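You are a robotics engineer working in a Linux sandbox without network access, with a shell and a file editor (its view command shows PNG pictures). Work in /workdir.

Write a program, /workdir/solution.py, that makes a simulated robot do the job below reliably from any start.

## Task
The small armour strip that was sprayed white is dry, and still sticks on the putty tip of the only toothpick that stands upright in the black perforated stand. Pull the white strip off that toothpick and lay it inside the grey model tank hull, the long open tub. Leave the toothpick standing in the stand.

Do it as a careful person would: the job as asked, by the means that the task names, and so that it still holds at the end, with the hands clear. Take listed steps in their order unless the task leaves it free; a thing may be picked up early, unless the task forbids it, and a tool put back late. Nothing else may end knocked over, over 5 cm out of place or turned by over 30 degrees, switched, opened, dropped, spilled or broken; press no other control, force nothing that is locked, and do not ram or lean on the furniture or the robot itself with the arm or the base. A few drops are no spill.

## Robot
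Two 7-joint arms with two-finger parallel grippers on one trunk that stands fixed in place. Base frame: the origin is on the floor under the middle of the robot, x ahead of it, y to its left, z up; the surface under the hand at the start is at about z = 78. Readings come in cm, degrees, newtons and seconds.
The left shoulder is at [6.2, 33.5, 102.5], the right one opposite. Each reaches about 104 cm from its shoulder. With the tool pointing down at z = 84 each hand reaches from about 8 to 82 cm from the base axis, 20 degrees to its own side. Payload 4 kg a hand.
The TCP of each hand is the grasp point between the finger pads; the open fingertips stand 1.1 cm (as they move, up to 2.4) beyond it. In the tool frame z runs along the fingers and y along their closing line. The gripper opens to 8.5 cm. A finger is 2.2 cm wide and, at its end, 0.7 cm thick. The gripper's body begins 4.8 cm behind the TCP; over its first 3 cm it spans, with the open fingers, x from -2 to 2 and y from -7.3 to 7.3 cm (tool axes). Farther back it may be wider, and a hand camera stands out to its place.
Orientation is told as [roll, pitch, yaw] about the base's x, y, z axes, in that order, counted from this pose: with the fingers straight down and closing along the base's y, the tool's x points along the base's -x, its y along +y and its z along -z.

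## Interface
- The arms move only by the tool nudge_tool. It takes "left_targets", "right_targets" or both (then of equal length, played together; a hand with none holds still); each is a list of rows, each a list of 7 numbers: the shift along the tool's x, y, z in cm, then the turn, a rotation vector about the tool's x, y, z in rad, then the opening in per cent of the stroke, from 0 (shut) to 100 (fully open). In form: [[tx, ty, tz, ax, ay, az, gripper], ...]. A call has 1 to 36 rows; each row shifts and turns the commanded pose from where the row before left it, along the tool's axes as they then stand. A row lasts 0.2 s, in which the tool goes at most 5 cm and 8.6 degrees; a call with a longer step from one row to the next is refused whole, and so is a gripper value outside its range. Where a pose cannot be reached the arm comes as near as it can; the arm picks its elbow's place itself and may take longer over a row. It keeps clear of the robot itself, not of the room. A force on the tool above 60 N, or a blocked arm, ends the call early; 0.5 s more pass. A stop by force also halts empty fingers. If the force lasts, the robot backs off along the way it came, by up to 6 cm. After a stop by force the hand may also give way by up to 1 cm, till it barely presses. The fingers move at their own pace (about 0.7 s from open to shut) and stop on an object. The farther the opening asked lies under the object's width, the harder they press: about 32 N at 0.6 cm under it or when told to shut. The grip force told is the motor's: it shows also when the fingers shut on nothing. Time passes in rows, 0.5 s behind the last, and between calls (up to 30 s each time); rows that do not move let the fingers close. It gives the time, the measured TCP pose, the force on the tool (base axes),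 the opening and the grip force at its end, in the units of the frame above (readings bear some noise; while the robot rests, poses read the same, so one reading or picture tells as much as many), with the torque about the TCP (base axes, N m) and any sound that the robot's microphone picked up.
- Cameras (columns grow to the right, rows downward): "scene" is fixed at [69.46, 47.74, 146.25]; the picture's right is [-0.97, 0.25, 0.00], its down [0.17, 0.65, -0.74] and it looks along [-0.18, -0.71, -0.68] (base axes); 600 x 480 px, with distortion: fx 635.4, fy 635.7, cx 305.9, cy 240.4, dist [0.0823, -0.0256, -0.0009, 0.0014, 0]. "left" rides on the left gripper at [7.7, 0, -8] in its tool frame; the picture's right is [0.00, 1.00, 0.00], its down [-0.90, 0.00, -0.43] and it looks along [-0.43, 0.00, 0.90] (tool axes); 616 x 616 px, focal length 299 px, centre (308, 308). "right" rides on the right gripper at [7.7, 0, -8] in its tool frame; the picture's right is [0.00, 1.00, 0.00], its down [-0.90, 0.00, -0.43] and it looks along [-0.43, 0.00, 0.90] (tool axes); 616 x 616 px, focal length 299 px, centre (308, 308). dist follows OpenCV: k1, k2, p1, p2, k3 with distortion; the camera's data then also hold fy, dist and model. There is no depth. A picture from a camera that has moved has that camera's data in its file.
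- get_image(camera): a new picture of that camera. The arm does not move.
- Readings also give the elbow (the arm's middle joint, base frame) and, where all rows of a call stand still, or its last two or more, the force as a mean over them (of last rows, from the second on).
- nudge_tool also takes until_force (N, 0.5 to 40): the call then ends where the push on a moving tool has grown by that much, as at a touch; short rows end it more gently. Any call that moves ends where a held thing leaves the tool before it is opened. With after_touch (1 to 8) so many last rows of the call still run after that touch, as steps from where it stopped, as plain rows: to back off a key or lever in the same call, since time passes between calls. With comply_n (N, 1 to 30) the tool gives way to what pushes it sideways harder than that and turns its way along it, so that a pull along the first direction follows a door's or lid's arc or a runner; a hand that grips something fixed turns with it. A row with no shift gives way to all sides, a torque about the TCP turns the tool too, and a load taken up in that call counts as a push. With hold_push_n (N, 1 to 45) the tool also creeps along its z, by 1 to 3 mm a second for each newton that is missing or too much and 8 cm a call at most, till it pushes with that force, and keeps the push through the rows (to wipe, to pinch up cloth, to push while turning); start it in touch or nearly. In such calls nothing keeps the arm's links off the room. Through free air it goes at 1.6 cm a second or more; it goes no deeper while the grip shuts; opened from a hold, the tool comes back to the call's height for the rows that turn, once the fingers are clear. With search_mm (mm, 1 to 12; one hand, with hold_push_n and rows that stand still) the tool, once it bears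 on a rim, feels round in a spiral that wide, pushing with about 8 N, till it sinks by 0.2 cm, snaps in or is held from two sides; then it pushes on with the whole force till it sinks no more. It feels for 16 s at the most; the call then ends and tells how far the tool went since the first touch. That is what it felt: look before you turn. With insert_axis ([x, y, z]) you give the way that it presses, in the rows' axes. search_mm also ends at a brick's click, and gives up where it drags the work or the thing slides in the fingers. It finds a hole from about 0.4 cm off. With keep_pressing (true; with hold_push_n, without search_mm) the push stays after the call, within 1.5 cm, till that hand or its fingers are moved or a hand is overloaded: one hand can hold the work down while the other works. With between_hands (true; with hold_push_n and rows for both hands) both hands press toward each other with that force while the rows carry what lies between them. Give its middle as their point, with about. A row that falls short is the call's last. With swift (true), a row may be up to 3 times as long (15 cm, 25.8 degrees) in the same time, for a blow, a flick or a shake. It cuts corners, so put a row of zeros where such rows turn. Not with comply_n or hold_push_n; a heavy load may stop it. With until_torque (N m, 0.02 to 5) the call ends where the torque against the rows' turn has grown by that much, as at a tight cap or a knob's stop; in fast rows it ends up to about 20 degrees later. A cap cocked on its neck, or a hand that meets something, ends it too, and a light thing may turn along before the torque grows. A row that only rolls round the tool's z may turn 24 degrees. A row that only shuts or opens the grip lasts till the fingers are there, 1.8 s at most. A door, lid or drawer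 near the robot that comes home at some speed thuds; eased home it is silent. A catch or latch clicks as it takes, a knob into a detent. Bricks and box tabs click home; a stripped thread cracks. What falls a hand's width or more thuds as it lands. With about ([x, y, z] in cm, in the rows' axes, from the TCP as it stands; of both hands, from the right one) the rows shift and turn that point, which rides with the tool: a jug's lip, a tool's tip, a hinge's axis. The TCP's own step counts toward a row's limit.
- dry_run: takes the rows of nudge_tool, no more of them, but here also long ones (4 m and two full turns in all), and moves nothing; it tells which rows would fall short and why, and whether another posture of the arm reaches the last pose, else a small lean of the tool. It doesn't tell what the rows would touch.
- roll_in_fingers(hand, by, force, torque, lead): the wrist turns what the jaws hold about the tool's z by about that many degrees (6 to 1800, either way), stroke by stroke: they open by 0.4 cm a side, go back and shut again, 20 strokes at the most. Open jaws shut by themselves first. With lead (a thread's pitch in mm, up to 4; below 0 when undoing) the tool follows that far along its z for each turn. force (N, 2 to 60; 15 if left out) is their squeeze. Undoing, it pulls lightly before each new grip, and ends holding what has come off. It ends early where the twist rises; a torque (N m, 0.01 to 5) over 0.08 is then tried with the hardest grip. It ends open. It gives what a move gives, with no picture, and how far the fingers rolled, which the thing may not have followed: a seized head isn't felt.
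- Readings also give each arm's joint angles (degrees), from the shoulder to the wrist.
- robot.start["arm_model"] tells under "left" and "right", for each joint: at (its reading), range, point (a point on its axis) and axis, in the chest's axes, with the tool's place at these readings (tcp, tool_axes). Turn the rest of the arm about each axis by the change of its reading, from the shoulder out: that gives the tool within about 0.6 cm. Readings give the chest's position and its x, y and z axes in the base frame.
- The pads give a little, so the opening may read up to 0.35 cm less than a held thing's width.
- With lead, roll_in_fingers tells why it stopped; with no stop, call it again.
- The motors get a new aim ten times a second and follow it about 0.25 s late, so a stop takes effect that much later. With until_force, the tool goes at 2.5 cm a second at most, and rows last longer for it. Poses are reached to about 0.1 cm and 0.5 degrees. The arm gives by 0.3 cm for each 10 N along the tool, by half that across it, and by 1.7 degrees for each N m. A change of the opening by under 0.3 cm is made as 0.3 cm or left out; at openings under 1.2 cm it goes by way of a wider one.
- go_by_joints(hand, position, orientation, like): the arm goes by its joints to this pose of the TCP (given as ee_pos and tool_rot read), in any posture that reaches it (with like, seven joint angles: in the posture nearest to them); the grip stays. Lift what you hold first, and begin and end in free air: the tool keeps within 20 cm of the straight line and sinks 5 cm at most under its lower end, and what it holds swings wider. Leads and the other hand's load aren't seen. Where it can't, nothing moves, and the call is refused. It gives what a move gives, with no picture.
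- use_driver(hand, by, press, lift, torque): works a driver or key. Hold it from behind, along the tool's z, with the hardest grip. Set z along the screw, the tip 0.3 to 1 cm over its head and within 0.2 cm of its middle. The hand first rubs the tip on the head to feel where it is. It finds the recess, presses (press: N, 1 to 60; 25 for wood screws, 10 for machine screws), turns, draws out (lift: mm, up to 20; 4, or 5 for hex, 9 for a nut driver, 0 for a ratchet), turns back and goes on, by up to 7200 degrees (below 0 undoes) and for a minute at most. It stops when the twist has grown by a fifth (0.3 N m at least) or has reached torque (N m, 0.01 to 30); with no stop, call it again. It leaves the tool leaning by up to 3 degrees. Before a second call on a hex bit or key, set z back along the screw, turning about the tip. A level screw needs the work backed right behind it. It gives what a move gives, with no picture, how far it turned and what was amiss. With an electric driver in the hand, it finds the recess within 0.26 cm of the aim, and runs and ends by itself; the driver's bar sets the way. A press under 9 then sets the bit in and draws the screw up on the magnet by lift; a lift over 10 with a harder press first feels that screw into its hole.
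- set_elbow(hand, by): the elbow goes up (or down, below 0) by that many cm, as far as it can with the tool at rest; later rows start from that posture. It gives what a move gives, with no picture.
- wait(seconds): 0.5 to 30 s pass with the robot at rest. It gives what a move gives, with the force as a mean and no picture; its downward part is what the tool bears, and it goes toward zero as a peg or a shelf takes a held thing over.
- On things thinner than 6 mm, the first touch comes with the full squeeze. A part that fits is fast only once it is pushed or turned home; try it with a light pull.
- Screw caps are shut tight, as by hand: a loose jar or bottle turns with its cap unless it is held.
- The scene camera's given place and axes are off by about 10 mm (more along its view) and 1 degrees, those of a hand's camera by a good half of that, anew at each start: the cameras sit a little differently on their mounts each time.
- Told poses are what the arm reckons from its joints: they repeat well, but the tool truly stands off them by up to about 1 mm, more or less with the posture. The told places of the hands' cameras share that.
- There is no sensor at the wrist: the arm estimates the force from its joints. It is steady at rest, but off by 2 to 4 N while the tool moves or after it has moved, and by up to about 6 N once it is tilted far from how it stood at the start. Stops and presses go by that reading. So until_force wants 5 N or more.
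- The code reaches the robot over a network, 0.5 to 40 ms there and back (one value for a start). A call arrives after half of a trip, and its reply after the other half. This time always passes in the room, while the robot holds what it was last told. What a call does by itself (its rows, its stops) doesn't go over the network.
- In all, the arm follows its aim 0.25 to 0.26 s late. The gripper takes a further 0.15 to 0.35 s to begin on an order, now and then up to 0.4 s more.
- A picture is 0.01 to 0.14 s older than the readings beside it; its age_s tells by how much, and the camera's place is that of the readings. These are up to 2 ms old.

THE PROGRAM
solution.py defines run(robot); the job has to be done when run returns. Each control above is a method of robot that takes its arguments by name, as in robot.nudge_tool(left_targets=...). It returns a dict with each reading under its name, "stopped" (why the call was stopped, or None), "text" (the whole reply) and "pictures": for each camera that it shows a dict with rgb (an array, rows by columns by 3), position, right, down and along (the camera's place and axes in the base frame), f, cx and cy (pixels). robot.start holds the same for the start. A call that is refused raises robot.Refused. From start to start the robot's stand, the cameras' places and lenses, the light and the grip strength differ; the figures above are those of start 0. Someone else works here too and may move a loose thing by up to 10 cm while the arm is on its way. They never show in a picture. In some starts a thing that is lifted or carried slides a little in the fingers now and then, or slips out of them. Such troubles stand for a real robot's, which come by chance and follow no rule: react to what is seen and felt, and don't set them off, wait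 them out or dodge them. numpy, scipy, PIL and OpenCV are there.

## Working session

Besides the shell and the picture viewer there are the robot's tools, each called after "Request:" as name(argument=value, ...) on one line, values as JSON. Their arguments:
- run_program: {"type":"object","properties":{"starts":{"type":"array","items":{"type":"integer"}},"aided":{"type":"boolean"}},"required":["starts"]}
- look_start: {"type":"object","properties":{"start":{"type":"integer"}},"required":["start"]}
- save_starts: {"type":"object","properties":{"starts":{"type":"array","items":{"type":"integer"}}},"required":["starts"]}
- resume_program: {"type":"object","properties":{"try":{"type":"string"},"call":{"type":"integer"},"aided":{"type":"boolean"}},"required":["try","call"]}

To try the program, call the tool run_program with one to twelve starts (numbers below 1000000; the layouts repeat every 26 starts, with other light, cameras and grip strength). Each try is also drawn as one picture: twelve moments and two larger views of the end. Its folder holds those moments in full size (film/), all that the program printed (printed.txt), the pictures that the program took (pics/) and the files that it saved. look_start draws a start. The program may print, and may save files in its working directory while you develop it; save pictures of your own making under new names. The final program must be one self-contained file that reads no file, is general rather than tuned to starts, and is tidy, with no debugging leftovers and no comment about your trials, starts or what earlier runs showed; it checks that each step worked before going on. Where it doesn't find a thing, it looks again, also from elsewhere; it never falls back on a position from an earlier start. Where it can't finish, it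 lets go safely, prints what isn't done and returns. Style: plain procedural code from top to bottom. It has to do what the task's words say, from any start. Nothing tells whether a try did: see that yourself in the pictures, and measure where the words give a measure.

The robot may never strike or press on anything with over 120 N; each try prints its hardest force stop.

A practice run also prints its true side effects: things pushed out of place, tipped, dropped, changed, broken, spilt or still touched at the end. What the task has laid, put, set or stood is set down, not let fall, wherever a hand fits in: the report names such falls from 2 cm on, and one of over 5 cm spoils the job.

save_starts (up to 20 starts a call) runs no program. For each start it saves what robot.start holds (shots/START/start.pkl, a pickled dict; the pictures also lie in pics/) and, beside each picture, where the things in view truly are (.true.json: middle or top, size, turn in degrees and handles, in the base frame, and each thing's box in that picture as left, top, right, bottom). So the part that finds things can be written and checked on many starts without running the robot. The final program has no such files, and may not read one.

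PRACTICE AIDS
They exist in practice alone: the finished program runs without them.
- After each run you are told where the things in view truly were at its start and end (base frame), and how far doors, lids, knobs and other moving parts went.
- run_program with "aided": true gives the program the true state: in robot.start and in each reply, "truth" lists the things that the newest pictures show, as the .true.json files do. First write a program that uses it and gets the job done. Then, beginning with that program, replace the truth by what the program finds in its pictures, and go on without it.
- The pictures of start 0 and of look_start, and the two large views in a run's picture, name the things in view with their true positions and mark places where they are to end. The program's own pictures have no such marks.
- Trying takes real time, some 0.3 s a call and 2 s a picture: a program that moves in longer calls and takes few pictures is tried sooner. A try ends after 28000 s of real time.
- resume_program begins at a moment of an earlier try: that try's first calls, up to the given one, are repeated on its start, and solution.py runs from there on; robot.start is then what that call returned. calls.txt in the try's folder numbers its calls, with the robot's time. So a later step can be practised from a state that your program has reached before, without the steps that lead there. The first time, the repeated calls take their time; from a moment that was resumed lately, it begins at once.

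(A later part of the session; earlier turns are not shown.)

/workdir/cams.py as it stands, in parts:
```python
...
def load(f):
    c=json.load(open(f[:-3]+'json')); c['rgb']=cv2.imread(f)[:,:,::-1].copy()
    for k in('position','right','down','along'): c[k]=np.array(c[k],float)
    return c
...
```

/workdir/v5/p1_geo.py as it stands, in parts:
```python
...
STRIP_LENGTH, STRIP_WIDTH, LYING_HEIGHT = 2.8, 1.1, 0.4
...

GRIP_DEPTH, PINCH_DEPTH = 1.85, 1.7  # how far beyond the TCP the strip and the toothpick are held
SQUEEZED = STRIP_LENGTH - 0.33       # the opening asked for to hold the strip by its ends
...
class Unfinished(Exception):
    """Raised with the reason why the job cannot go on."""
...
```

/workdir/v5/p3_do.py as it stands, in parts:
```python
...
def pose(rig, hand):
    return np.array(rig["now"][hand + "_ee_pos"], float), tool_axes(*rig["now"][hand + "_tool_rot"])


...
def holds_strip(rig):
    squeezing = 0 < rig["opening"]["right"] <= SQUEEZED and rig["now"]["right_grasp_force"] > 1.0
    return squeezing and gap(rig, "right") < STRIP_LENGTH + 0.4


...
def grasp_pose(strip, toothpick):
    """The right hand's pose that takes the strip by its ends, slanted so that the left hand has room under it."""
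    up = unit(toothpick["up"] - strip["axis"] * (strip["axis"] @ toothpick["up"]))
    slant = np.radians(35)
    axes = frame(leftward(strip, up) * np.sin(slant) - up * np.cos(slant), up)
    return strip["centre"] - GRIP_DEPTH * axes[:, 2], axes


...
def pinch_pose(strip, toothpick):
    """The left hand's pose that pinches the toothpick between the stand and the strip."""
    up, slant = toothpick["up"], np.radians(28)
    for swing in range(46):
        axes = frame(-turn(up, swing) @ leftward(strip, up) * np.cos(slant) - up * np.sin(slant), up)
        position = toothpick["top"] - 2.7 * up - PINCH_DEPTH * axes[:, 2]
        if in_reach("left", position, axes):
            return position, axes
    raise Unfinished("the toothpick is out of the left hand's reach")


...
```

View /workdir/m1.png

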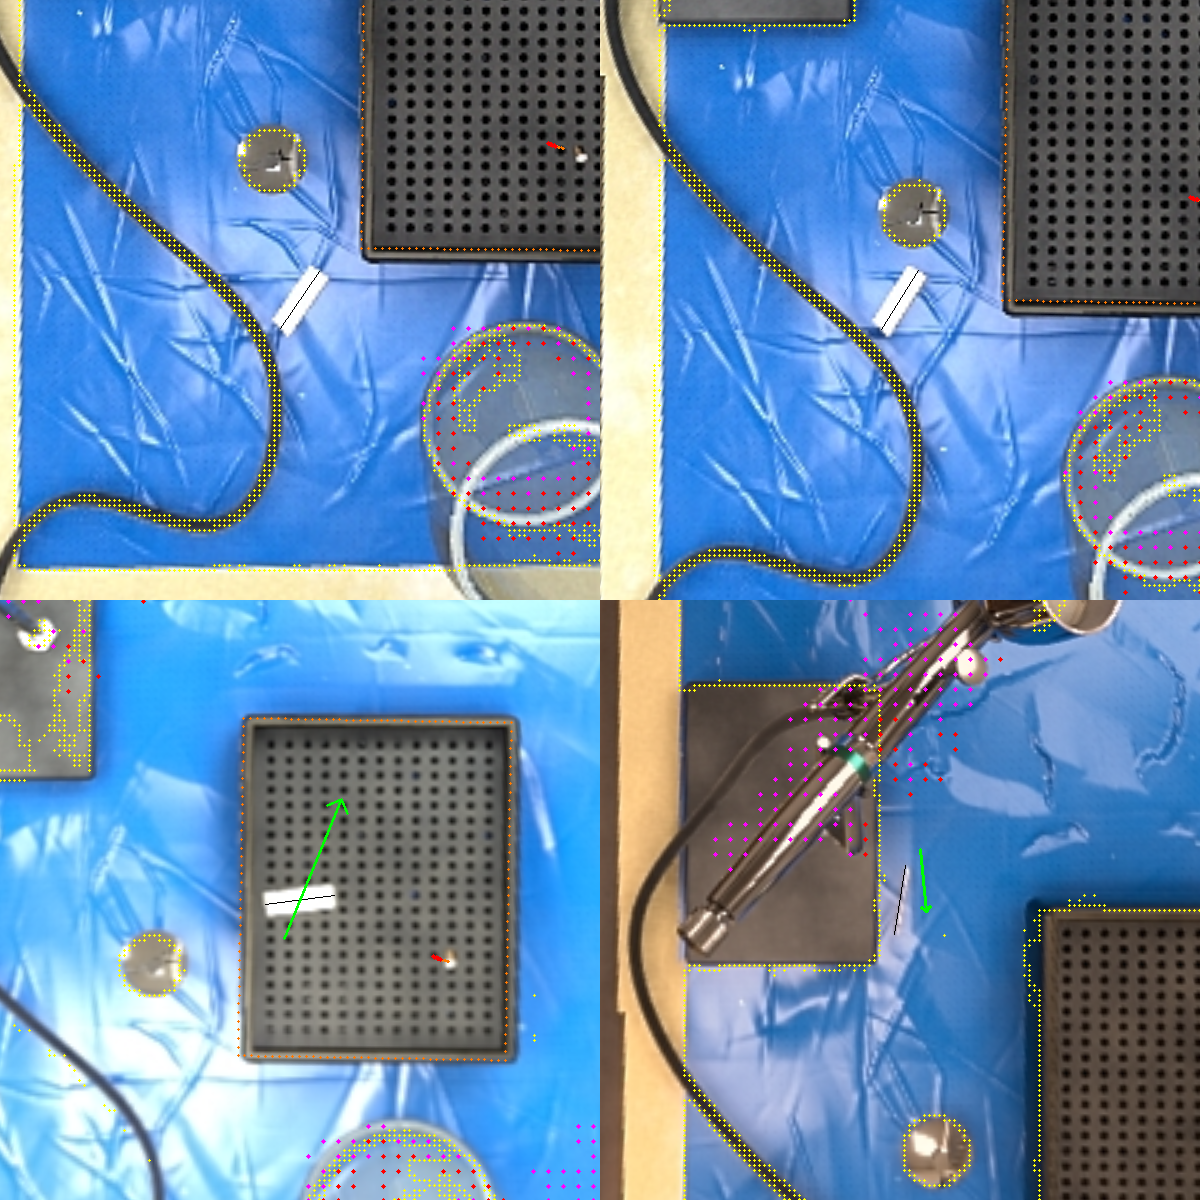

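```bash
cd /workdir && grep -l SLIP runs/*/printed.txt | while read f; do echo "== $f"; tr '\n' ' ' < $f | cut -c1-900; echo; done | cut -c1-700 | head -80
```

```text
== runs/034_start2/printed.txt
r 2.76; l 0.21; SLIP [ 68.   2. 102.];  t 126 [ 52.4 -50.4  78.2] 56 3.2; true []; grip [ 0.23 -0.15] dz 0.06 True; r 2.52;  t 186 [ 52.5 -50.2  78.2] 57 3.2; true []; grip [ 0.12 -0.08] dz 0.03 True; r 2.45;  t 244 [ 52.5 -50.2  78.2] 57 3.2; true []; by [-5.4  3.6]; push [ 0.35 -0.23] dz -0.12 True;  t 311 [ 47.1 -47.6  78.2] 86 3.2; true []; grip [ 0.34 -0.02] dz 0.04 True; r 2.45;  t 372 [ 47.1 -47.6  78.2] 88 3.1; true []; by [-6.5  2. ]; push [0. 0.] dz 0.01 True;  t 435 [ 41.5 -45.9  78.2] 74 3.3; true []; grip [0. 0.] dz 0.04 True; r 2.73; SLIP [ 52. -26. 102.];  t 495 [ 52.4 -29.5  78.4] 98 3.0; true []; grip [0.14 0.02] dz 0.2 True; r 2.69;  t 561 [ 67.2 -12.9  79.5] 92 2.9; true [

== runs/036_start2/printed.txt
r 2.76; l 0.21; route [71  5 85] [63 16 85]; SLIP [70. -0. 86.];  t 131 [ 60.1 -12.5  78.2] 24 2.8; true []; by [-3.7 -9.6]; push [0.12 0.32] dz -0.0 True;  t 215 [ 56.4 -21.5  78.2] 135 2.5; true []; grip [0. 0.] dz 0.1 True; r 2.76; route [72  3 85] [63 16 85]; nnn t 290 [ 60.2 -15.5  78.2] 39 2.8; true []; by [-10.3   1.1]; push [0.02 0.17] dz 1.72 False;  t 356 [ 60.1 -15.6  78.3] 39 2.8; true []; by [-3.8 -9.7]; push [0. 0.] dz -0.01 True;  t 434 [ 60.4 -16.5  78.2] 63 2.8; true []; grip [0. 0.] dz 0.15 True; r 2.62; route [67  3 85] [63 16 85]; YYThe strip lies in the hull. 

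== runs/036_start9/printed.txt
r 2.75; l 0.19; route [76  0 85] [68 11 85]; SLIP [75. -6. 86.];  t 131 [ 64.4 -11.   78.2] 0 2.8; true []; NOTUB 17.2 move_strip_to_hull; by [-5.1 -8.8]; push [-0.15  0.09] dz 0.09 True;  t 222 [ 64.2 -16.1  78.2] 3 2.9; true []; NOTUB 17.2 move_strip_to_hull; by [-3.6 -4. ]; push [0. 0.] dz 0.1 True;  t 305 [ 64.3 -18.   78.2] 8 2.9; true []; NOTUB 17.2 move_strip_to_hull; by [-4.4 -5.9]; push [0.3 0.4] dz 0.0 True;  t 382 [ 63.8 -21.1  78.2] 1 2.9; true []; NOTUB 17.2 move_strip_to_hull; grip [-0.    0.14] dz 1.72 False;  t 436 [ 63.8 -21.1  78.2] 1 2.9; true []; NOTUB 17.2 move_strip_to_hull; by [-5.3  5.1]; push [0.35 0.13] dz 0.07 True;  t 512 [ 62.4 -19.6  78.2] 175 2.9; true []; NOTU

== runs/037_start0/printed.txt
r 2.77; l 0.18;  t 139 [75.1 -6.3 78.3] 155 2.9; true []; grip lean [12.  0.] dz -0.04 True; r 2.77;  t 206 [75.8  2.6 78.2] 17 3.0; true [([76.0, 2.3, 78.2], 18.0)]; by [-4.1 -4.4]; push lean [ -7. -25.] dz -0.13 True;  t 275 [72.3 -1.2 78.2] 37 2.9; true [([72.5, -1.5, 78.2], 38.0)]; grip lean [ 8. -4.] dz 0.08 True; r 2.48;  t 336 [72.4 -0.9 78.2] 31 2.9; true [([72.6, -1.2, 78.2], 31.0)]; by [-2.1 -8.2]; push lean [  0. -15.] dz -0.06 True;  t 403 [71.3 -7.4 78.2] 11 2.9; true []; grip lean [-4.  0.] dz 0.06 True; r 2.77;  t 476 [79.9  8.9 78.2] 138 3.0; true [([80.1, 8.8, 78.2], 139.0)]; grip lean [28.  0.] dz 0.02 True; r 2.74; SLIP [78.  7. 85.];  t 538 [79.1  8.8 78.2] 133 3.0; true 

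== runs/040_start3/printed.txt
r 2.77 17.3; l 0.2 19.5;  t 141 [77.5 -8.3 78.2] 108 2.9; true []; grip lean [12.  0.] dz 0.11 True; r 2.8 18.5;  t 212 [72.9 -1.2 78.2] 163 2.9; true [([72.9, -1.2, 78.2], 163.0)]; grip lean [16.  0.] dz 0.1 True; r 2.52 0.6; r 2.16 0.0;  t 278 [72.4 -1.1 78.2] 158 2.9; true [([72.4, -1.2, 78.2], 158.0)]; by [-1.1 -8.4]; push lean [  0. -20.] dz -0.05 True;  t 344 [69.8 -8.1 78.4] 153 2.6; true []; grip lean [8. 0.] dz 0.08 True; r 2.63 25.2; SLIP [ 70.  -9. 102.];  t 404 [ 61.4 -15.4  78.5] 37 2.6; true []; grip lean [0. 0.] dz 0.12 True; r 2.72 17.5;  t 482 [74.7 12.2 78.2] 58 2.9; true [([74.7, 12.2, 78.2], 58.0)]; by [ -0.5 -11.5]; push lean [  7. -35.] dz -0.08 True;  t 552 [74.9  8.2 

== runs/040_start7/printed.txt
r 2.75 18.6; l 0.2 18.2;  t 140 [77.4 -3.8 78.2] 123 2.9; true [([77.4, -4.0, 78.2], 123.0)]; grip lean [16.  0.] dz 0.12 True; r 2.75 18.5;  t 210 [73.9  3.4 78.2] 31 2.9; true [([73.9, 3.2, 78.2], 31.0)]; by [-8.  -8.2]; push lean [ -7. -25.] dz -0.04 True;  t 280 [71.  -2.2 78.2] 31 2.9; true [([71.0, -2.5, 78.2], 29.0)]; grip lean [ 0. -4.] dz 0.14 True; r 2.79 18.6;  t 351 [76.3  7.9 78.2] 92 2.9; true [([76.4, 7.8, 78.2], 92.0)]; grip lean [24.  0.] dz 0.08 True; r 2.53 0.0; r 2.11 0.1;  t 416 [76.4  7.9 78.2] 92 2.9; true [([76.5, 7.8, 78.2], 90.0)]; by [-5.1 -3.2]; push lean [-14. -30.] dz -0.01 True;  t 485 [73.4  6.8 78.3] 93 2.9; true [([73.5, 6.6, 78.2], 93.0)]; grip lean [16. -2

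== runs/042_start6/printed.txt
r 2.76 18.8; l 0.2 18.5; route [82  6 85] [68 11 85]; SLIP [78. -5. 87.];  t 133 [76.3 -8.2 78.3] 91 2.7; true []; grip lean [12.  0.] dz 0.16 True; r 2.59 2.0; r 2.59 17.3; SLIP [75. -8. 85.];  t 193 [77.6 -8.4 78.4] 124 2.5; true []; grip lean [12.  0.] dz 0.13 True; r 2.68 18.7; route [78  4 85] [68 11 85]; SLIP [69. 10. 85.];  t 260 [73.7  8.2 78.5] 54 2.6; true [([73.5, 8.2, 78.2], 31.0)]; by [  1.7 -11.4]; push lean [  7. -30.] dz 0.0 True;  t 328 [73.9  5.8 78.5] 27 2.7; true [([74.0, 5.9, 78.2], 26.0)]; by [ -0.7 -11.5]; push lean [ -0. -35.] dz -0.03 True;  t 400 [74.3  1.3 78.3] 26 2.9; true [([74.4, 1.1, 78.2], 25.0)]; by [ -3.8 -10.9]; push lean [ -0. -25.] dz 0.01 True;  t 468 [

== runs/042_start9/printed.txt
r 2.75 19.2; l 0.19 18.7; route [76  1 85] [68 11 85]; SLIP [68. 10. 83.];  t 138 [ 58.1 -60.9  78.2] 52 2.7; true [([67.0, 9.9, 78.5], 68.0)]; Not done: the strip isn't laid in the hull; it fell to [ 58. -61.  78.], where the hand can't get at it. 

== runs/044_start5/printed.txt
r 2.76 4.4; l 0.2 13.6; H; H; H; H;  t 153 [77.  -2.6 78.3] 0 2.9; true []; by [-2.  -3.5]; push lean [ 0. 20.] dz -0.05 True;  t 222 [76.1 -4.6 78.3] 167 2.9; true []; grip lean [20.  0.] dz 0.06 True; r 2.76 5.3; r 2.72 19.0; H; H; H; H;  t 312 [71.8  3.5 78.3] 0 2.9; true [([72.0, 3.1, 78.2], 162.0)]; grip lean [24.  0.] dz 0.08 True; r 2.52 0.0; r 2.08 0.0;  t 377 [72.   3.1 78.3] 163 2.6; true [([72.0, 2.5, 78.2], 142.0)]; by [-6.2 -5.8]; push lean [ -0. -15.] dz -0.01 True;  t 444 [67.8 -2.2 78.5] 159 2.5; true [([67.7, -2.7, 78.2], 159.0)]; grip lean [0. 0.] dz 0.06 True; r 2.72 4.8; r 2.72 19.4; SLIP [68. -2. 85.]; H; H; H; H;  t 528 [68.8 -2.8 78.5] 157 2.5; true []; grip lean [0. 0

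== runs/044_start9/printed.txt
r 2.75 17.6; l 0.19 19.1; SLIP [75. -6. 85.]; H; H; H; H;  t 152 [ 65.5 -11.1  78.3] 40 2.9; true []; grip lean [0. 0.] dz 0.16 True; r 2.81 18.7; H; H; H; H;  t 238 [77.4  1.4 78.2] 22 2.9; true [([77.3, 1.2, 78.2], 23.0)]; by [ -4.5 -10.6]; push lean [  0. -30.] dz 0.01 True;  t 308 [75.6 -7.  78.3] 159 2.6; true []; grip lean [12.  0.] dz 0.15 True; r 2.67 19.5; SLIP [ 75.  -8. 102.]; H; H; H; H;  t 384 [78.8 -3.1 78.5] 167 2.7; true []; grip lean [32.  0.] dz 0.16 True; r 2.43 0.1; r 2.16 0.0;  t 450 [79.2 -3.1 78.4] 168 2.6; true []; by [-5.6 -6.4]; push lean [  3. -30.] dz 0.01 True;  t 519 [76.9 -5.6 78.4] 137 2.6; true []; grip lean [12.  0.] dz 0.15 True; r 2.67 18.2; H; H; H; H;  t

== runs/045_start25/printed.txt
r 2.76 17.3; l 0.2 30.3; route [71  5 85] [63 16 85]; SLIP [71.  4. 85.]; H; H; H; H;  t 153 [56.7 -2.7 78.2] 77 2.8; Not done: the strip isn't laid in the hull; it fell to [57. -3. 78.], where the hand can't get at it. 

== runs/045_start29/printed.txt
r 2.76 18.2; l 0.2 26.9; route [76  0 85] [68 11 85]; SLIP [68. 10. 81.]; H [68.4 10.4]; H [68.5 10.4]; The strip lies in the hull. It slipped out of the fingers and fell in. 

== runs/051_start0/printed.txt
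r 2.77 17.9; l 0.18 25.1; DROP [72.  5. 85.];  t 154 [71.4  2.3 78.2] 35 2.9; true [([71.6, 2.2, 78.2], 35.0)]; by [  1.  -11.5]; push lean [  4. -20.] dz -0.1 True;  t 220 [71.7 -7.8 78.2] 178 2.9; true []; grip lean [ 0. -2.] dz 0.08 True; r 2.63 17.4; DROP [74.  0. 85.];  t 305 [73.1  0.5 78.2] 129 2.9; true [([73.3, 0.3, 78.2], 128.0)]; grip lean [12.  0.] dz 0.05 True; r 2.63 32.5; SLIP [72. -0. 85.];  t 380 [72.5 -0.1 78.2] 107 2.9; true [([72.7, -0.3, 78.2], 106.0)]; grip lean [8. 0.] dz 0.05 True; r 2.66 17.3; DROP [71.  5. 85.];  t 458 [71.9  4.5 78.2] 120 2.0; true [([71.9, 4.7, 78.2], 121.0)]; by [ 2.2 -8.2]; push lean [  7. -25.] dz -0.11 True;  t 525 [71.5  3.8 78.2] 110 1.7; tr

== runs/051_start8/printed.txt
r 2.76 19.9; l 0.19 34.6; DROP [69. -6. 87.];  t 149 [63.4 -2.9 78.2] 74 2.9; true []; grip lean [-4.  0.] dz 0.14 True; r 2.81 20.4; SLIP [64. -3. 85.];  t 225 [42.5 14.1 78.2] 139 2.8; true []; grip lean [0. 0.] dz 0.07 True; r 2.76 20.1; DROP [48. 15. 85.];  t 305 [50.2 14.1 78.2] 109 2.8; true []; grip lean [0. 0.] dz 0.14 True; r 2.71 20.6; DROP [56. 15. 85.];  t 384 [56.1 15.7 78.2] 90 2.8; true [([56.0, 15.6, 78.2], 90.0)]; grip lean [ 0. -2.] dz 0.15 True; r 2.71 19.3; route [57 16 85] [63 16 85]; YYThe strip lies in the hull. 

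== runs/052_start2/printed.txt
r 2.76 17.4; l 0.21 24.8; DROP [70. -2. 86.];  t 154 [68.9 -6.5 78.2] 4 2.5; true []; grip lean [0. 0.] dz 0.14 True; r 2.73 17.0; SLIP [69. -6. 85.];  t 238 [67.8 -6.7 79.5] 90 1.1; true []; Not done: the strip isn't laid in the hull; it fell to [68. -7. 79.], where the hand can't get at it. 

== runs/052_start9/printed.txt
r 2.75 18.7; l 0.19 19.1; DROP [ 74. -14.  87.];  t 150 [ 71.8 -20.2  79.3] 142 3.0; true []; by [-0.5  4. ]; push lean [ 8. 15.] dz 0.09 True;  t 214 [ 71.5 -16.7  79.4] 147 3.0; true []; grip lean [0. 0.] dz 4.56 False;  t 266 [ 71.5 -16.8  79.3] 147 3.0; true []; by [1.3 3.8]; push lean [0. 0.] dz 0.19 True;  t 330 [ 72.2 -13.7  79.6] 162 3.0; true []; grip lean [0. 0.] dz -0.06 True; r 2.73 19.0; SLIP [73. -9. 85.];  t 409 [ 72.7 -11.8  79.4] 153 3.0; true []; grip lean [0. 2.] dz 0.16 True; r 2.67 18.6; route [76 -4 85] [68 11 85]; YYThe strip lies in the hull. 

== runs/055_start0/printed.txt
r 2.77 18.0; l 0.18 25.5;  0.8/0/0/0 A [58.3 10. ] dz-0.03 0.81 1 (0.81, 0.8);  0.8/0/0/0 A [58.4 10. ] dz-0.06 0.85 1 (0.85, 0.3);  0.8/10/0/0 A [58.6 10. ] dz-0.03 0.89 0 (0.89, 0.1);  0.8/-10/0/0 A [59.   9.9] dz-0.04 0.78 0 (0.78, 0.0);  0.8/0/0/0.8 A [59.4  9.8] dz-0.03 0.93 6 (0.93, 4.9);  0.8/0/2/0 A [59.6  9.8] dz0.02 0.93 3 (0.93, 2.6);  0.8/0/-2/0 A [59.8  9.9] dz0.02 0.78 0 (0.78, 0.0);  0.5/0/0/0 A [60.   9.8] dz-0.04 0.48 0 SLIP;  0.5/10/0/0 A [61.7  9.6] dz-0.02 0.59 0 (0.59, 0.1); lost [63.7  8.7 78.2] Not done: the strip isn't laid in the hull; end. 

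== runs/059_start3/printed.txt
r 2.77 17.3; l 0.2 19.8; DROP [ 74. -13.  87.];  t 153 [72.7 -7.4 78.8] 113 2.7; true []; grip lean [4. 0.] dz -0.51 True; r 2.77 17.0; route [73  5 85] [68 11 85]; SLIP [73.  1. 85.];  t 232 [70.3  0.2 78.2] 145 2.8; true [([70.3, 0.0, 78.2], 146.0)]; grip lean [4. 2.] dz 0.13 True; r 2.69 17.2; route [69  9 85] [68 11 85]; SLIP [68. 11. 84.]; H [67.9 14.1];  t 314 none; true [([70.0, 7.3, 79.7], 16.0)];  t 374 none; true [([70.0, 7.3, 79.7], 16.0)]; Not done: the strip slipped and isn't seen in the hull; the white strip wasn't found. 

== runs/062_start32/printed.txt
r 2.77 16.7; l 0.22 38.0; route [76  0 85] [68 11 85]; SLIP [75. -8. 86.];  t 171 [ 70.6 -17.8  79.4] 115 3.0; grip lean [0. 0.] dz 0.08 True; r 2.74 16.8; route [75  2 85] [68 11 85]; YYThe strip lies in the hull. 
```

View /workdir/start0/pics/000_scene.png

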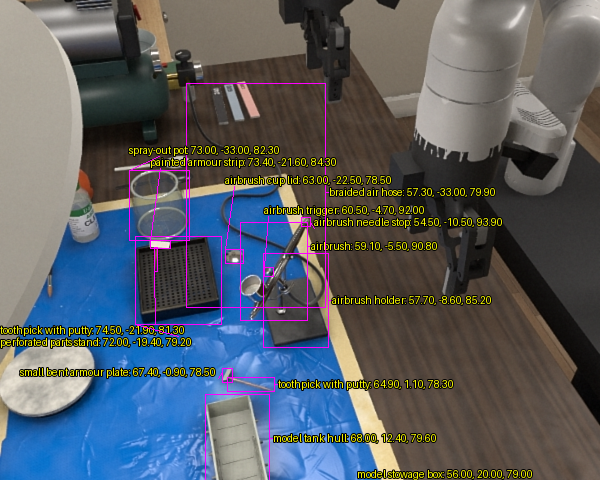

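```bash
cd /workdir && cat > exp_deep.py <<'EOF'

np.set_printoptions(precision=1,suppress=True,linewidth=200)
def _where(rig,tag):
    T=rig['robot'].get_image(camera='right')['truth']; t=[t for t in T if 'strip' in t['name']]
    if not t: t=[t for t in rig['robot'].get_image(camera='scene')['truth'] if 'strip' in t['name']]
    p,a=pose(rig,'right')
    print(tag,((np.array(t[0]['centre'])-p)@a if t else None),round(rig['now']['right_grasp_force']),end='; ')
    return t
_sq=squeeze_strip
def squeeze_strip(rig):
    r=_sq(rig); _where(rig,'grip'); return r
_carry=carry
def carry(rig):
    _where(rig,'pre'); _carry(rig); _where(rig,'post')
_set=set_opening
def set_opening(rig,hand,w):
    if hand=='right' and w==STRIP_LENGTH+1.0 and holds_strip(rig): _where(rig,'lay')
    _set(rig,hand,w)
def fell_into_hull(rig):
    raise Unfinished('slip')
_cl=clear_right_hand
def clear_right_hand(rig):
    if 'slipped' in rig['state'] and not rig.get('p'):
        rig['p']=1; p,a=pose(rig,'right'); print('SLIP t',round(rig['now']['t']),p,'x',a[:,0],'z',a[:,2],end=' ')
    _cl(rig)
EOF
cat p1_geo.py p2_see.py p3_do.py exp_deep.py | sed 's/GRIP_DEPTH, PINCH_DEPTH = 1.85, 1.7/GRIP_DEPTH, PINCH_DEPTH = 1.15, 1.85/; s/slant = np.radians(35)/slant = np.radians(30)/; s/toothpick\["top"\] - 2.7 \* up/toothpick["top"] - 3.2 * up/' > solution.py; grep -n "GRIP_DEPTH, \|radians(30)\|3.2 \* up" solution.py; python3 -c "import solution"; python3 -c "
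import json;print(json.load(open('shots/0/pics/000_scene.true.json')))" | cut -c1-1500
```

```text
46:GRIP_DEPTH, PINCH_DEPTH = 1.15, 1.85  # how far beyond the TCP the strip and the toothpick are held
390:    if direction[2] < np.cos(np.radians(30)) or np.linalg.norm(top - centre) > STRIP_LENGTH / 2:
969:    slant = np.radians(30)
1012:        position = toothpick["top"] - 3.2 * up - PINCH_DEPTH * axes[:, 2]
{'time_s': 0.0, 'things': [{'name': 'toothpick with putty', 'centre': [74.5, -21.9, 81.3], 'size': [0.3, 0.3, 6.6], 'yaw': -10.0, 'tilt': 12, 'foot_top_z': [78.1, 84.6], 'box': [154, 247, 157, 271]}, {'name': 'airbrush needle stop', 'centre': [54.5, -10.5, 93.9], 'moves': 'turns', 'axis': [0.64, 0.67, -0.36], 'pivot': [54.5, -10.5, 93.9], 'now': 0.0, 'shut_open': [0.0, 270.0], 'box': [301, 217, 310, 226]}, {'name': 'airbrush trigger', 'centre': [60.5, -4.7, 92.0], 'handles': [[60.7, -4.6, 92.4]], 'moves': 'turns', 'axis': [0.64, -0.73, -0.23], 'pivot': [59.9, -4.8, 90.6], 'now': -0.0, 'shut_open': [0.0, 22.0], 'box': [264, 267, 273, 276]}, {'name': 'airbrush', 'centre': [59.1, -5.5, 90.8], 'size': [13.7, 2.7, 7.3], 'yaw': -134.0, 'tilt': 26, 'foot_top_z': [84.7, 96.9], 'box': [240, 222, 307, 320]}, {'name': 'braided air hose', 'centre': [57.3, -33.0, 79.9], 'corners': [[64.5, -59.4, 88.0], [58.1, -5.2, 87.2], [56.0, -6.2, 83.2], [64.5, -59.4, 88.0]], 'top_z': 88.0, 'box': [186, 83, 325, 307]}, {'name': 'model stowage box', 'centre': [56.0, 20.0, 79.0], 'size': [4.4, 3.0, 1.8], 'yaw': -80.0, 'tilt': 0, 'foot_top_z': [78.1, 79.9], 'box': [357, 482, 367, 485]}, {'name': 'airbrush cup lid', 'centre': [63.0, -22.5, 78.5], 'size': [2.8, 2.8, 0.9], 'yaw': -90.0, 'tilt': 0, 'foot_top_z': [78.1, 79.0], 'box': [225, 249, 243, 263]}, {'name': 'airbrush holder', 'centre': [57.7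, -8.6, 85.2], 'size': [12.9, 9.4, 14.3], 'yaw': -90.0, 'tilt': 0, 'foot_top_z': [78.1, 92.3], 'box': [263, 253,
```

Request:
run_program(starts=[30,36,39,32,25,9], aided=true)

```text
start 30: the program ran to its end; ended at 124 s after 88 calls; force stops 0; side effects: none; picture: runs/063_start30/film.png
truly, at the start (base frame, cm): toothpick with putty middle [74.5, -16.9, 81.3], turned -10.0 degrees; airbrush needle stop middle [54.5, -5.5, 93.9], turned to 0.0 degrees (shut 0.0, open 270.0); braided air hose middle [57.3, -28.0, 79.9]; airbrush trigger middle [60.5, 0.3, 92.0], turned to -0.0 degrees (shut 0.0, open 22.0); airbrush middle [59.1, -0.5, 90.8], turned -134.0 degrees; airbrush cup lid middle [63.0, -17.5, 78.5], turned -90.0 degrees; painted armour strip middle [73.4, -16.6, 84.3], turned -10.0 degrees; airbrush holder middle [57.7, -3.6, 85.2], turned -90.0 degrees; spray-out pot middle [73.0, -28.0, 82.3], turned -90.0 degrees; perforated parts stand middle [72.0, -14.4, 79.2], turned -90.0 degrees; model stowage box middle [56.0, 25.0, 79.0], turned -80.0 degrees; toothpick with putty middle [64.9, 6.1, 78.3], turned 59.0 degrees; cleaner bottle cap middle [85.0, -28.5, 88.9], turned -82.0 degrees; plastic test spoon middle [73.3, -39.9, 78.4], turned 2.0 degrees; long side armour plate middle [55.3, 31.9, 78.2], turned -84.0 degrees; mixing cup middle [64.0, 28.5, 80.0], turned -90.0 degrees
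truly, at the end (base frame, cm): toothpick with putty middle [74.5, -16.9, 81.3], turned -12.0 degrees; painted armour strip middle [67.5, 15.2, 78.5], turned -90.0 degrees; model tank hull middle [68.0, 17.4, 79.6], turned -90.0 degrees; airbrush trigger middle [60.5, 0.3, 92.0], turned to -0.0 degrees (shut 0.0, open 22.0); airbrush middle [59.1, -0.5, 90.8], turned -134.0 degrees; toothpick with putty middle [64.9, 6.1, 78.3], turned 59.0 degrees; small bent armour plate middle [67.4, 4.1, 78.5], turned 59.0 degrees; paint jar cap middle [72.0, 29.5, 82.6], turned -98.0 degrees; mixing cup middle [64.0, 28.5, 80.0], turned -90.0 degrees; model stowage box middle [56.0, 25.0, 79.0], turned -80.0 degrees; paint jar middle [72.0, 29.5, 80.5], turned -98.0 degrees; airbrush needle stop middle [54.5, -5.5, 93.9], turned to 0.0 degrees (shut 0.0, open 270.0); mixing cup middle [63.0, 34.5, 80.0], turned -90.0 degrees; paint jar cap middle [73.2, 35.3, 82.6], turned -86.0 degrees; long side armour plate middle [55.3, 31.9, 78.2], turned -84.0 degrees; airbrush holder middle [57.7, -3.6, 85.2], turned -90.0 degrees
truly, parts that move: airbrush needle stop turns from 0 (shut) to 270 (open) degrees: 0 at the start, 0 to 0 on the way, 0 at the end; airbrush trigger turns from 0 (shut) to 22 (open) degrees: -0 at the start, -0 to -0 on the way, -0 at the end; pressure knob turns from 0 (shut) to 300 (open) degrees: 150 at the start, 150 to 150 on the way, 150 at the end; compressor switch turns from -12 (shut) to 12 (open) degrees: 12 at the start, 12 to 12 on the way, 12 at the end; shaker cup slides from 0 (shut) to 4 (open) mm: -0 at the start, -0 to -0 on the way, -0 at the end; turntable platter turns from 0 (shut) to 360 (open) degrees: 0 at the start, 0 to 0 on the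 way, 0 at the end; extractor switch turns from -12 (shut) to 12 (open) degrees: -12 at the start, -12 to -12 on the way, -12 at the end
grip [-0.1 -0.   1.1] 18; pre [-0.1  0.   1.1] 18; post [0.  0.  1.3] 18; lay [-0.1  0.   1.2] 17; The strip lies in the hull.

start 36: the program ran to its end; ended at 125 s after 88 calls; force stops 0; side effects: none; picture: runs/063_start36/film.png
truly, at the start (base frame, cm): toothpick with putty middle [74.5, -16.9, 81.3], turned -10.0 degrees; airbrush needle stop middle [54.5, -5.5, 93.9], turned to 0.0 degrees (shut 0.0, open 270.0); airbrush trigger middle [60.5, 0.3, 92.0], turned to -0.0 degrees (shut 0.0, open 22.0); airbrush middle [59.1, -0.5, 90.8], turned -134.0 degrees; model stowage box middle [56.0, 25.0, 79.0], turned -80.0 degrees; long side armour plate middle [55.3, 31.9, 78.2], turned -84.0 degrees; braided air hose middle [57.3, -28.0, 79.9]; mixing cup middle [64.0, 28.5, 80.0], turned -90.0 degrees; airbrush holder middle [57.7, -3.6, 85.2], turned -90.0 degrees; model tank hull middle [68.0, 17.4, 79.6], turned -90.0 degrees; toothpick with putty middle [64.9, 6.1, 78.3], turned 59.0 degrees; mixing cup middle [63.0, 34.5, 80.0], turned -90.0 degrees; short side armour plate middle [56.3, 39.7, 78.2], turned -98.0 degrees; airbrush cup lid middle [63.0, -17.5, 78.5], turned -90.0 degrees; paint jar cap middle [72.0, 29.5, 82.6], turned -98.0 degrees; small bent armour plate middle [67.4, 4.1, 78.5], turned 59.0 degrees
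truly, at the end (base frame, cm): toothpick with putty middle [74.4, -16.9, 81.3], turned -11.0 degrees; painted armour strip middle [66.3, 15.0, 78.7], turned -95.0 degrees; model tank hull middle [68.0, 17.4, 79.6], turned -90.0 degrees; airbrush trigger middle [60.5, 0.3, 92.0], turned to -0.0 degrees (shut 0.0, open 22.0); airbrush middle [59.1, -0.5, 90.8], turned -134.0 degrees; toothpick with putty middle [64.9, 6.1, 78.3], turned 59.0 degrees; small bent armour plate middle [67.4, 4.1, 78.5], turned 59.0 degrees; paint jar cap middle [72.0, 29.5, 82.6], turned -98.0 degrees; mixing cup middle [64.0, 28.5, 80.0], turned -90.0 degrees; model stowage box middle [56.0, 25.0, 79.0], turned -80.0 degrees; paint jar middle [72.0, 29.5, 80.5], turned -98.0 degrees; airbrush needle stop middle [54.5, -5.5, 93.9], turned to 0.0 degrees (shut 0.0, open 270.0); mixing cup middle [63.0, 34.5, 80.0], turned -90.0 degrees; paint jar cap middle [73.2, 35.3, 82.6], turned -86.0 degrees; long side armour plate middle [55.3, 31.9, 78.2], turned -84.0 degrees; airbrush holder middle [57.7, -3.6, 85.2], turned -90.0 degrees
truly, parts that move: airbrush needle stop turns from 0 (shut) to 270 (open) degrees: 0 at the start, 0 to 0 on the way, 0 at the end; airbrush trigger turns from 0 (shut) to 22 (open) degrees: -0 at the start, -0 to -0 on the way, -0 at the end; pressure knob turns from 0 (shut) to 300 (open) degrees: 150 at the start, 150 to 150 on the way, 150 at the end; compressor switch turns from -12 (shut) to 12 (open) degrees: 12 at the start, 12 to 12 on the way, 12 at the end; shaker cup slides from 0 (shut) to 4 (open) mm: -0 at the start, -0 to -0 on the way, -0 at the end; turntable platter turns from 0 (shut) to 360 (open) degrees: 0 at the start, 0 to 0 on the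 way, 0 at the end; extractor switch turns from -12 (shut) to 12 (open) degrees: -12 at the start, -12 to -12 on the way, -12 at the end
grip [-0.  0.  1.] 18; pre [-0.  -0.1  1.1] 16; post [-0.  0.  1.] 17; lay [ 0. -0.  1.] 17; The strip lies in the hull.

start 39: the program ran to its end; ended at 124 s after 88 calls; force stops 0; side effects: none; picture: runs/063_start39/film.png
truly, at the start (base frame, cm): toothpick with putty middle [74.5, -16.9, 81.3], turned -10.0 degrees; airbrush needle stop middle [54.5, -5.5, 93.9], turned to 0.0 degrees (shut 0.0, open 270.0); braided air hose middle [57.3, -28.0, 79.9]; airbrush trigger middle [60.5, 0.3, 92.0], turned to -0.0 degrees (shut 0.0, open 22.0); airbrush middle [59.1, -0.5, 90.8], turned -134.0 degrees; airbrush cup lid middle [63.0, -17.5, 78.5], turned -90.0 degrees; painted armour strip middle [73.4, -16.6, 84.3], turned -10.0 degrees; airbrush holder middle [57.7, -3.6, 85.2], turned -90.0 degrees; spray-out pot middle [73.0, -28.0, 82.3], turned -90.0 degrees; perforated parts stand middle [72.0, -14.4, 79.2], turned -90.0 degrees; plastic test spoon middle [73.3, -39.9, 78.4], turned 2.0 degrees; model stowage box middle [56.0, 25.0, 79.0], turned -80.0 degrees; cleaner bottle cap middle [85.0, -28.5, 88.9], turned -82.0 degrees; pressure knob middle [64.5, -58.0, 91.6], turned to 150.0 degrees (shut 0.0, open 300.0); toothpick with putty middle [64.9, 6.1, 78.3], turned 59.0 degrees; plastic test spoon middle [73.3, -44.9, 78.4], turned -2.0 degrees
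truly, at the end (base frame, cm): toothpick with putty middle [74.5, -16.9, 81.3], turned -11.0 degrees; painted armour strip middle [66.3, 15.1, 78.7], turned -90.0 degrees; model tank hull middle [68.1, 17.5, 79.6], turned -90.0 degrees; airbrush trigger middle [60.5, 0.3, 92.0], turned to -0.0 degrees (shut 0.0, open 22.0); airbrush middle [59.1, -0.5, 90.8], turned -134.0 degrees; toothpick with putty middle [64.9, 6.1, 78.3], turned 59.0 degrees; small bent armour plate middle [67.4, 4.1, 78.5], turned 59.0 degrees; paint jar cap middle [72.0, 29.5, 82.6], turned -98.0 degrees; mixing cup middle [64.0, 28.5, 80.0], turned -90.0 degrees; model stowage box middle [56.0, 25.0, 79.0], turned -80.0 degrees; paint jar middle [72.0, 29.5, 80.5], turned -98.0 degrees; airbrush needle stop middle [54.5, -5.5, 93.9], turned to 0.0 degrees (shut 0.0, open 270.0); mixing cup middle [63.0, 34.5, 80.0], turned -90.0 degrees; paint jar cap middle [73.2, 35.3, 82.6], turned -86.0 degrees; long side armour plate middle [55.3, 31.9, 78.2], turned -84.0 degrees; paint jar middle [73.2, 35.3, 80.5], turned -86.0 degrees
truly, parts that move: airbrush needle stop turns from 0 (shut) to 270 (open) degrees: 0 at the start, 0 to 0 on the way, 0 at the end; airbrush trigger turns from 0 (shut) to 22 (open) degrees: -0 at the start, -0 to -0 on the way, -0 at the end; pressure knob turns from 0 (shut) to 300 (open) degrees: 150 at the start, 150 to 150 on the way, 150 at the end; compressor switch turns from -12 (shut) to 12 (open) degrees: 12 at the start, 12 to 12 on the way, 12 at the end; shaker cup slides from 0 (shut) to 4 (open) mm: -0 at the start, -0 to -0 on the way, -0 at the end; turntable platter turns from 0 (shut) to 360 (open) degrees: 0 at the start, 0 to 0 on the way, 0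 at the end; extractor switch turns from -12 (shut) to 12 (open) degrees: -12 at the start, -12 to -12 on the way, -12 at the end
grip [-0.2 -0.1  1.2] 20; pre [-0.2 -0.1  1.2] 20; post [-0.3  0.1  1.3] 20; lay [-0.2  0.   1.3] 20; The strip lies in the hull.

start 32: the program ran to its end; ended at 141 s after 90 calls; force stops 0; side effects: none; picture: runs/063_start32/film.png
truly, at the start (base frame, cm): toothpick with putty middle [74.5, -21.9, 81.3], turned -10.0 degrees; airbrush trigger middle [60.5, -4.7, 92.0], turned to -0.0 degrees (shut 0.0, open 22.0); airbrush needle stop middle [54.5, -10.5, 93.9], turned to 0.0 degrees (shut 0.0, open 270.0); airbrush middle [59.1, -5.5, 90.8], turned -134.0 degrees; braided air hose middle [57.3, -33.0, 79.9]; model stowage box middle [56.0, 20.0, 79.0], turned -80.0 degrees; airbrush cup lid middle [63.0, -22.5, 78.5], turned -90.0 degrees; long side armour plate middle [55.3, 26.9, 78.2], turned -84.0 degrees; spray-out pot middle [73.0, -33.0, 82.3], turned -90.0 degrees; pressure knob middle [64.5, -63.0, 91.6], turned to 150.0 degrees (shut 0.0, open 300.0); mixing cup middle [64.0, 23.5, 80.0], turned -90.0 degrees; painted armour strip middle [73.4, -21.6, 84.3], turned -10.0 degrees; model tank hull middle [68.0, 12.4, 79.6], turned -90.0 degrees; toothpick with putty middle [64.9, 1.1, 78.3], turned 59.0 degrees; airbrush holder middle [57.7, -8.6, 85.2], turned -90.0 degrees; mixing cup middle [63.0, 29.5, 80.0], turned -90.0 degrees
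truly, at the end (base frame, cm): toothpick with putty middle [74.5, -21.9, 81.3], turned -12.0 degrees; model tank hull middle [68.1, 12.4, 79.6], turned -90.0 degrees; painted armour strip middle [67.2, 11.0, 78.5], turned -118.0 degrees; airbrush trigger middle [60.5, -4.7, 92.0], turned to -0.0 degrees (shut 0.0, open 22.0); airbrush middle [59.1, -5.5, 90.8], turned -134.0 degrees; toothpick with putty middle [64.9, 1.1, 78.3], turned 59.0 degrees; paint jar cap middle [72.0, 24.5, 82.6], turned -98.0 degrees; small bent armour plate middle [67.4, -0.9, 78.5], turned 59.0 degrees; mixing cup middle [64.0, 23.5, 80.0], turned -90.0 degrees; paint jar middle [72.0, 24.5, 80.5], turned -98.0 degrees; model stowage box middle [56.0, 20.0, 79.0], turned -80.0 degrees; paint jar cap middle [73.2, 30.3, 82.6], turned -86.0 degrees; mixing cup middle [63.0, 29.5, 80.0], turned -90.0 degrees; paint jar middle [73.2, 30.3, 80.5], turned -86.0 degrees; long side armour plate middle [55.3, 26.9, 78.2], turned -84.0 degrees; airbrush holder middle [57.7, -8.6, 85.2], turned -90.0 degrees
truly, parts that move: airbrush trigger turns from 0 (shut) to 22 (open) degrees: -0 at the start, -0 to -0 on the way, -0 at the end; airbrush needle stop turns from 0 (shut) to 270 (open) degrees: 0 at the start, 0 to 0 on the way, 0 at the end; pressure knob turns from 0 (shut) to 300 (open) degrees: 150 at the start, 150 to 150 on the way, 150 at the end; compressor switch turns from -12 (shut) to 12 (open) degrees: 12 at the start, 12 to 12 on the way, 12 at the end; shaker cup slides from 0 (shut) to 4 (open) mm: -0 at the start, -0 to -0 on the way, -0 at the end; turntable platter turns from 0 (shut) to 360 (open) degrees: 0 at the start, 0 to 0 on the way, 0 at the end; extractor switch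 turns from -12 (shut) to 12 (open) degrees: -12 at the start, -12 to -12 on the way, -12 at the end
grip [-0.  -0.   1.2] 18; pre [-0.1  0.   1.2] 17; post [-0.1 -0.   1.1] 17; lay [-0.1 -0.1  1.1] 17; The strip lies in the hull.

start 25: the program ran to its end; ended at 124 s after 88 calls; force stops 0; side effects: none; picture: runs/063_start25/film.png
truly, at the start (base frame, cm): toothpick with putty middle [69.5, -16.9, 81.3], turned -10.0 degrees; airbrush needle stop middle [49.5, -5.5, 93.9], turned to 0.0 degrees (shut 0.0, open 270.0); airbrush trigger middle [55.5, 0.4, 92.0], turned to -0.0 degrees (shut 0.0, open 22.0); airbrush middle [54.1, -0.5, 90.8], turned -134.0 degrees; braided air hose middle [52.3, -28.0, 79.9]; model stowage box middle [51.0, 25.0, 79.0], turned -80.0 degrees; airbrush holder middle [52.7, -3.6, 85.2], turned -90.0 degrees; toothpick with putty middle [59.9, 6.1, 78.3], turned 59.0 degrees; small bent armour plate middle [62.4, 4.1, 78.5], turned 59.0 degrees; model tank hull middle [63.0, 17.4, 79.6], turned -90.0 degrees; airbrush cup lid middle [58.0, -17.5, 78.5], turned -90.0 degrees; mixing cup middle [59.0, 28.5, 80.0], turned -90.0 degrees; long side armour plate middle [50.3, 31.9, 78.2], turned -84.0 degrees; painted armour strip middle [68.4, -16.6, 84.3], turned -10.0 degrees; paint jar cap middle [67.0, 29.5, 82.6], turned -98.0 degrees; spray-out pot middle [68.0, -28.0, 82.3], turned -90.0 degrees
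truly, at the end (base frame, cm): toothpick with putty middle [69.5, -16.9, 81.3], turned -12.0 degrees; painted armour strip middle [62.5, 15.6, 78.5], turned -61.0 degrees; model tank hull middle [63.0, 17.5, 79.6], turned -90.0 degrees; airbrush trigger middle [55.5, 0.4, 92.0], turned to -0.0 degrees (shut 0.0, open 22.0); airbrush middle [54.1, -0.5, 90.8], turned -134.0 degrees; toothpick with putty middle [59.9, 6.1, 78.3], turned 59.0 degrees; small bent armour plate middle [62.4, 4.1, 78.5], turned 59.0 degrees; paint jar cap middle [67.0, 29.5, 82.6], turned -98.0 degrees; mixing cup middle [59.0, 28.5, 80.0], turned -90.0 degrees; paint jar middle [67.0, 29.5, 80.5], turned -98.0 degrees; model stowage box middle [51.0, 25.0, 79.0], turned -80.0 degrees; paint jar cap middle [68.2, 35.3, 82.6], turned -86.0 degrees; mixing cup middle [58.0, 34.5, 80.0], turned -90.0 degrees; airbrush needle stop middle [49.5, -5.5, 93.9], turned to 0.0 degrees (shut 0.0, open 270.0); paint jar middle [68.2, 35.3, 80.5], turned -86.0 degrees; long side armour plate middle [50.3, 31.9, 78.2], turned -84.0 degrees
truly, parts that move: airbrush needle stop turns from 0 (shut) to 270 (open) degrees: 0 at the start, 0 to 0 on the way, 0 at the end; airbrush trigger turns from 0 (shut) to 22 (open) degrees: -0 at the start, -0 to -0 on the way, -0 at the end; pressure knob turns from 0 (shut) to 300 (open) degrees: 150 at the start, 150 to 150 on the way, 150 at the end; compressor switch turns from -12 (shut) to 12 (open) degrees: 12 at the start, 12 to 12 on the way, 12 at the end; shaker cup slides from 0 (shut) to 4 (open) mm: -0 at the start, -0 to -0 on the way, -0 at the end; turntable platter turns from 0 (shut) to 360 (open) degrees: 0 at the start, 0 to 0 on the way, 0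 at the end; extractor switch turns from -12 (shut) to 12 (open) degrees: -12 at the start, -12 to -12 on the way, -12 at the end
grip [-0.1  0.1  0.9] 18; pre [-0.1  0.1  1. ] 18; post [0.2 0.1 1. ] 18; lay [0.1 0.1 1. ] 18; The strip lies in the hull.

start 9: the program ran to its end; ended at 124 s after 88 calls; force stops 0; side effects: none; picture: runs/063_start9/film.png
truly, at the start (base frame, cm): toothpick with putty middle [74.5, -21.9, 81.3], turned -10.0 degrees; airbrush needle stop middle [54.5, -10.5, 93.9], turned to 0.0 degrees (shut 0.0, open 270.0); airbrush trigger middle [60.5, -4.7, 92.0], turned to -0.0 degrees (shut 0.0, open 22.0); airbrush middle [59.1, -5.5, 90.8], turned -134.0 degrees; model stowage box middle [56.0, 20.0, 79.0], turned -80.0 degrees; braided air hose middle [57.3, -33.0, 79.9]; long side armour plate middle [55.3, 26.9, 78.2], turned -84.0 degrees; mixing cup middle [64.0, 23.5, 80.0], turned -90.0 degrees; mixing cup middle [63.0, 29.5, 80.0], turned -90.0 degrees; model tank hull middle [68.0, 12.4, 79.6], turned -90.0 degrees; short side armour plate middle [56.3, 34.7, 78.2], turned -98.0 degrees; airbrush cup lid middle [63.0, -22.5, 78.5], turned -90.0 degrees; toothpick with putty middle [64.9, 1.1, 78.3], turned 59.0 degrees; paint jar cap middle [72.0, 24.5, 82.6], turned -98.0 degrees; airbrush holder middle [57.7, -8.6, 85.2], turned -90.0 degrees; small bent armour plate middle [67.4, -0.9, 78.5], turned 59.0 degrees
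truly, at the end (base frame, cm): toothpick with putty middle [74.5, -21.9, 81.3], turned -11.0 degrees; painted armour strip middle [67.5, 10.3, 78.5], turned -87.0 degrees; model tank hull middle [68.0, 12.4, 79.6], turned -90.0 degrees; airbrush trigger middle [60.5, -4.7, 92.0], turned to -0.0 degrees (shut 0.0, open 22.0); airbrush middle [59.1, -5.5, 90.8], turned -134.0 degrees; toothpick with putty middle [64.9, 1.1, 78.3], turned 59.0 degrees; small bent armour plate middle [67.4, -0.9, 78.5], turned 59.0 degrees; paint jar cap middle [72.0, 24.5, 82.6], turned -98.0 degrees; mixing cup middle [64.0, 23.5, 80.0], turned -90.0 degrees; paint jar middle [72.0, 24.5, 80.5], turned -98.0 degrees; model stowage box middle [56.0, 20.0, 79.0], turned -80.0 degrees; paint jar cap middle [73.2, 30.3, 82.6], turned -86.0 degrees; mixing cup middle [63.0, 29.5, 80.0], turned -90.0 degrees; airbrush needle stop middle [54.5, -10.5, 93.9], turned to 0.0 degrees (shut 0.0, open 270.0); paint jar middle [73.2, 30.3, 80.5], turned -86.0 degrees; long side armour plate middle [55.3, 26.9, 78.2], turned -84.0 degrees
truly, parts that move: airbrush needle stop turns from 0 (shut) to 270 (open) degrees: 0 at the start, 0 to 0 on the way, 0 at the end; airbrush trigger turns from 0 (shut) to 22 (open) degrees: -0 at the start, -0 to -0 on the way, -0 at the end; pressure knob turns from 0 (shut) to 300 (open) degrees: 150 at the start, 150 to 150 on the way, 150 at the end; shaker cup slides from 0 (shut) to 4 (open) mm: -0 at the start, -0 to -0 on the way, -0 at the end; turntable platter turns from 0 (shut) to 360 (open) degrees: 0 at the start, 0 to 0 on the way, 0 at the end; extractor switch turns from -12 (shut) to 12 (open) degrees: -12 at the start, -12 to -12 on the way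, -12 at the end
grip [-0.  -0.   1.1] 18; pre [ 0.  -0.   1.2] 19; post [0.1 0.  1.1] 19; lay [0.  0.  1.1] 18; The strip lies in the hull.
```

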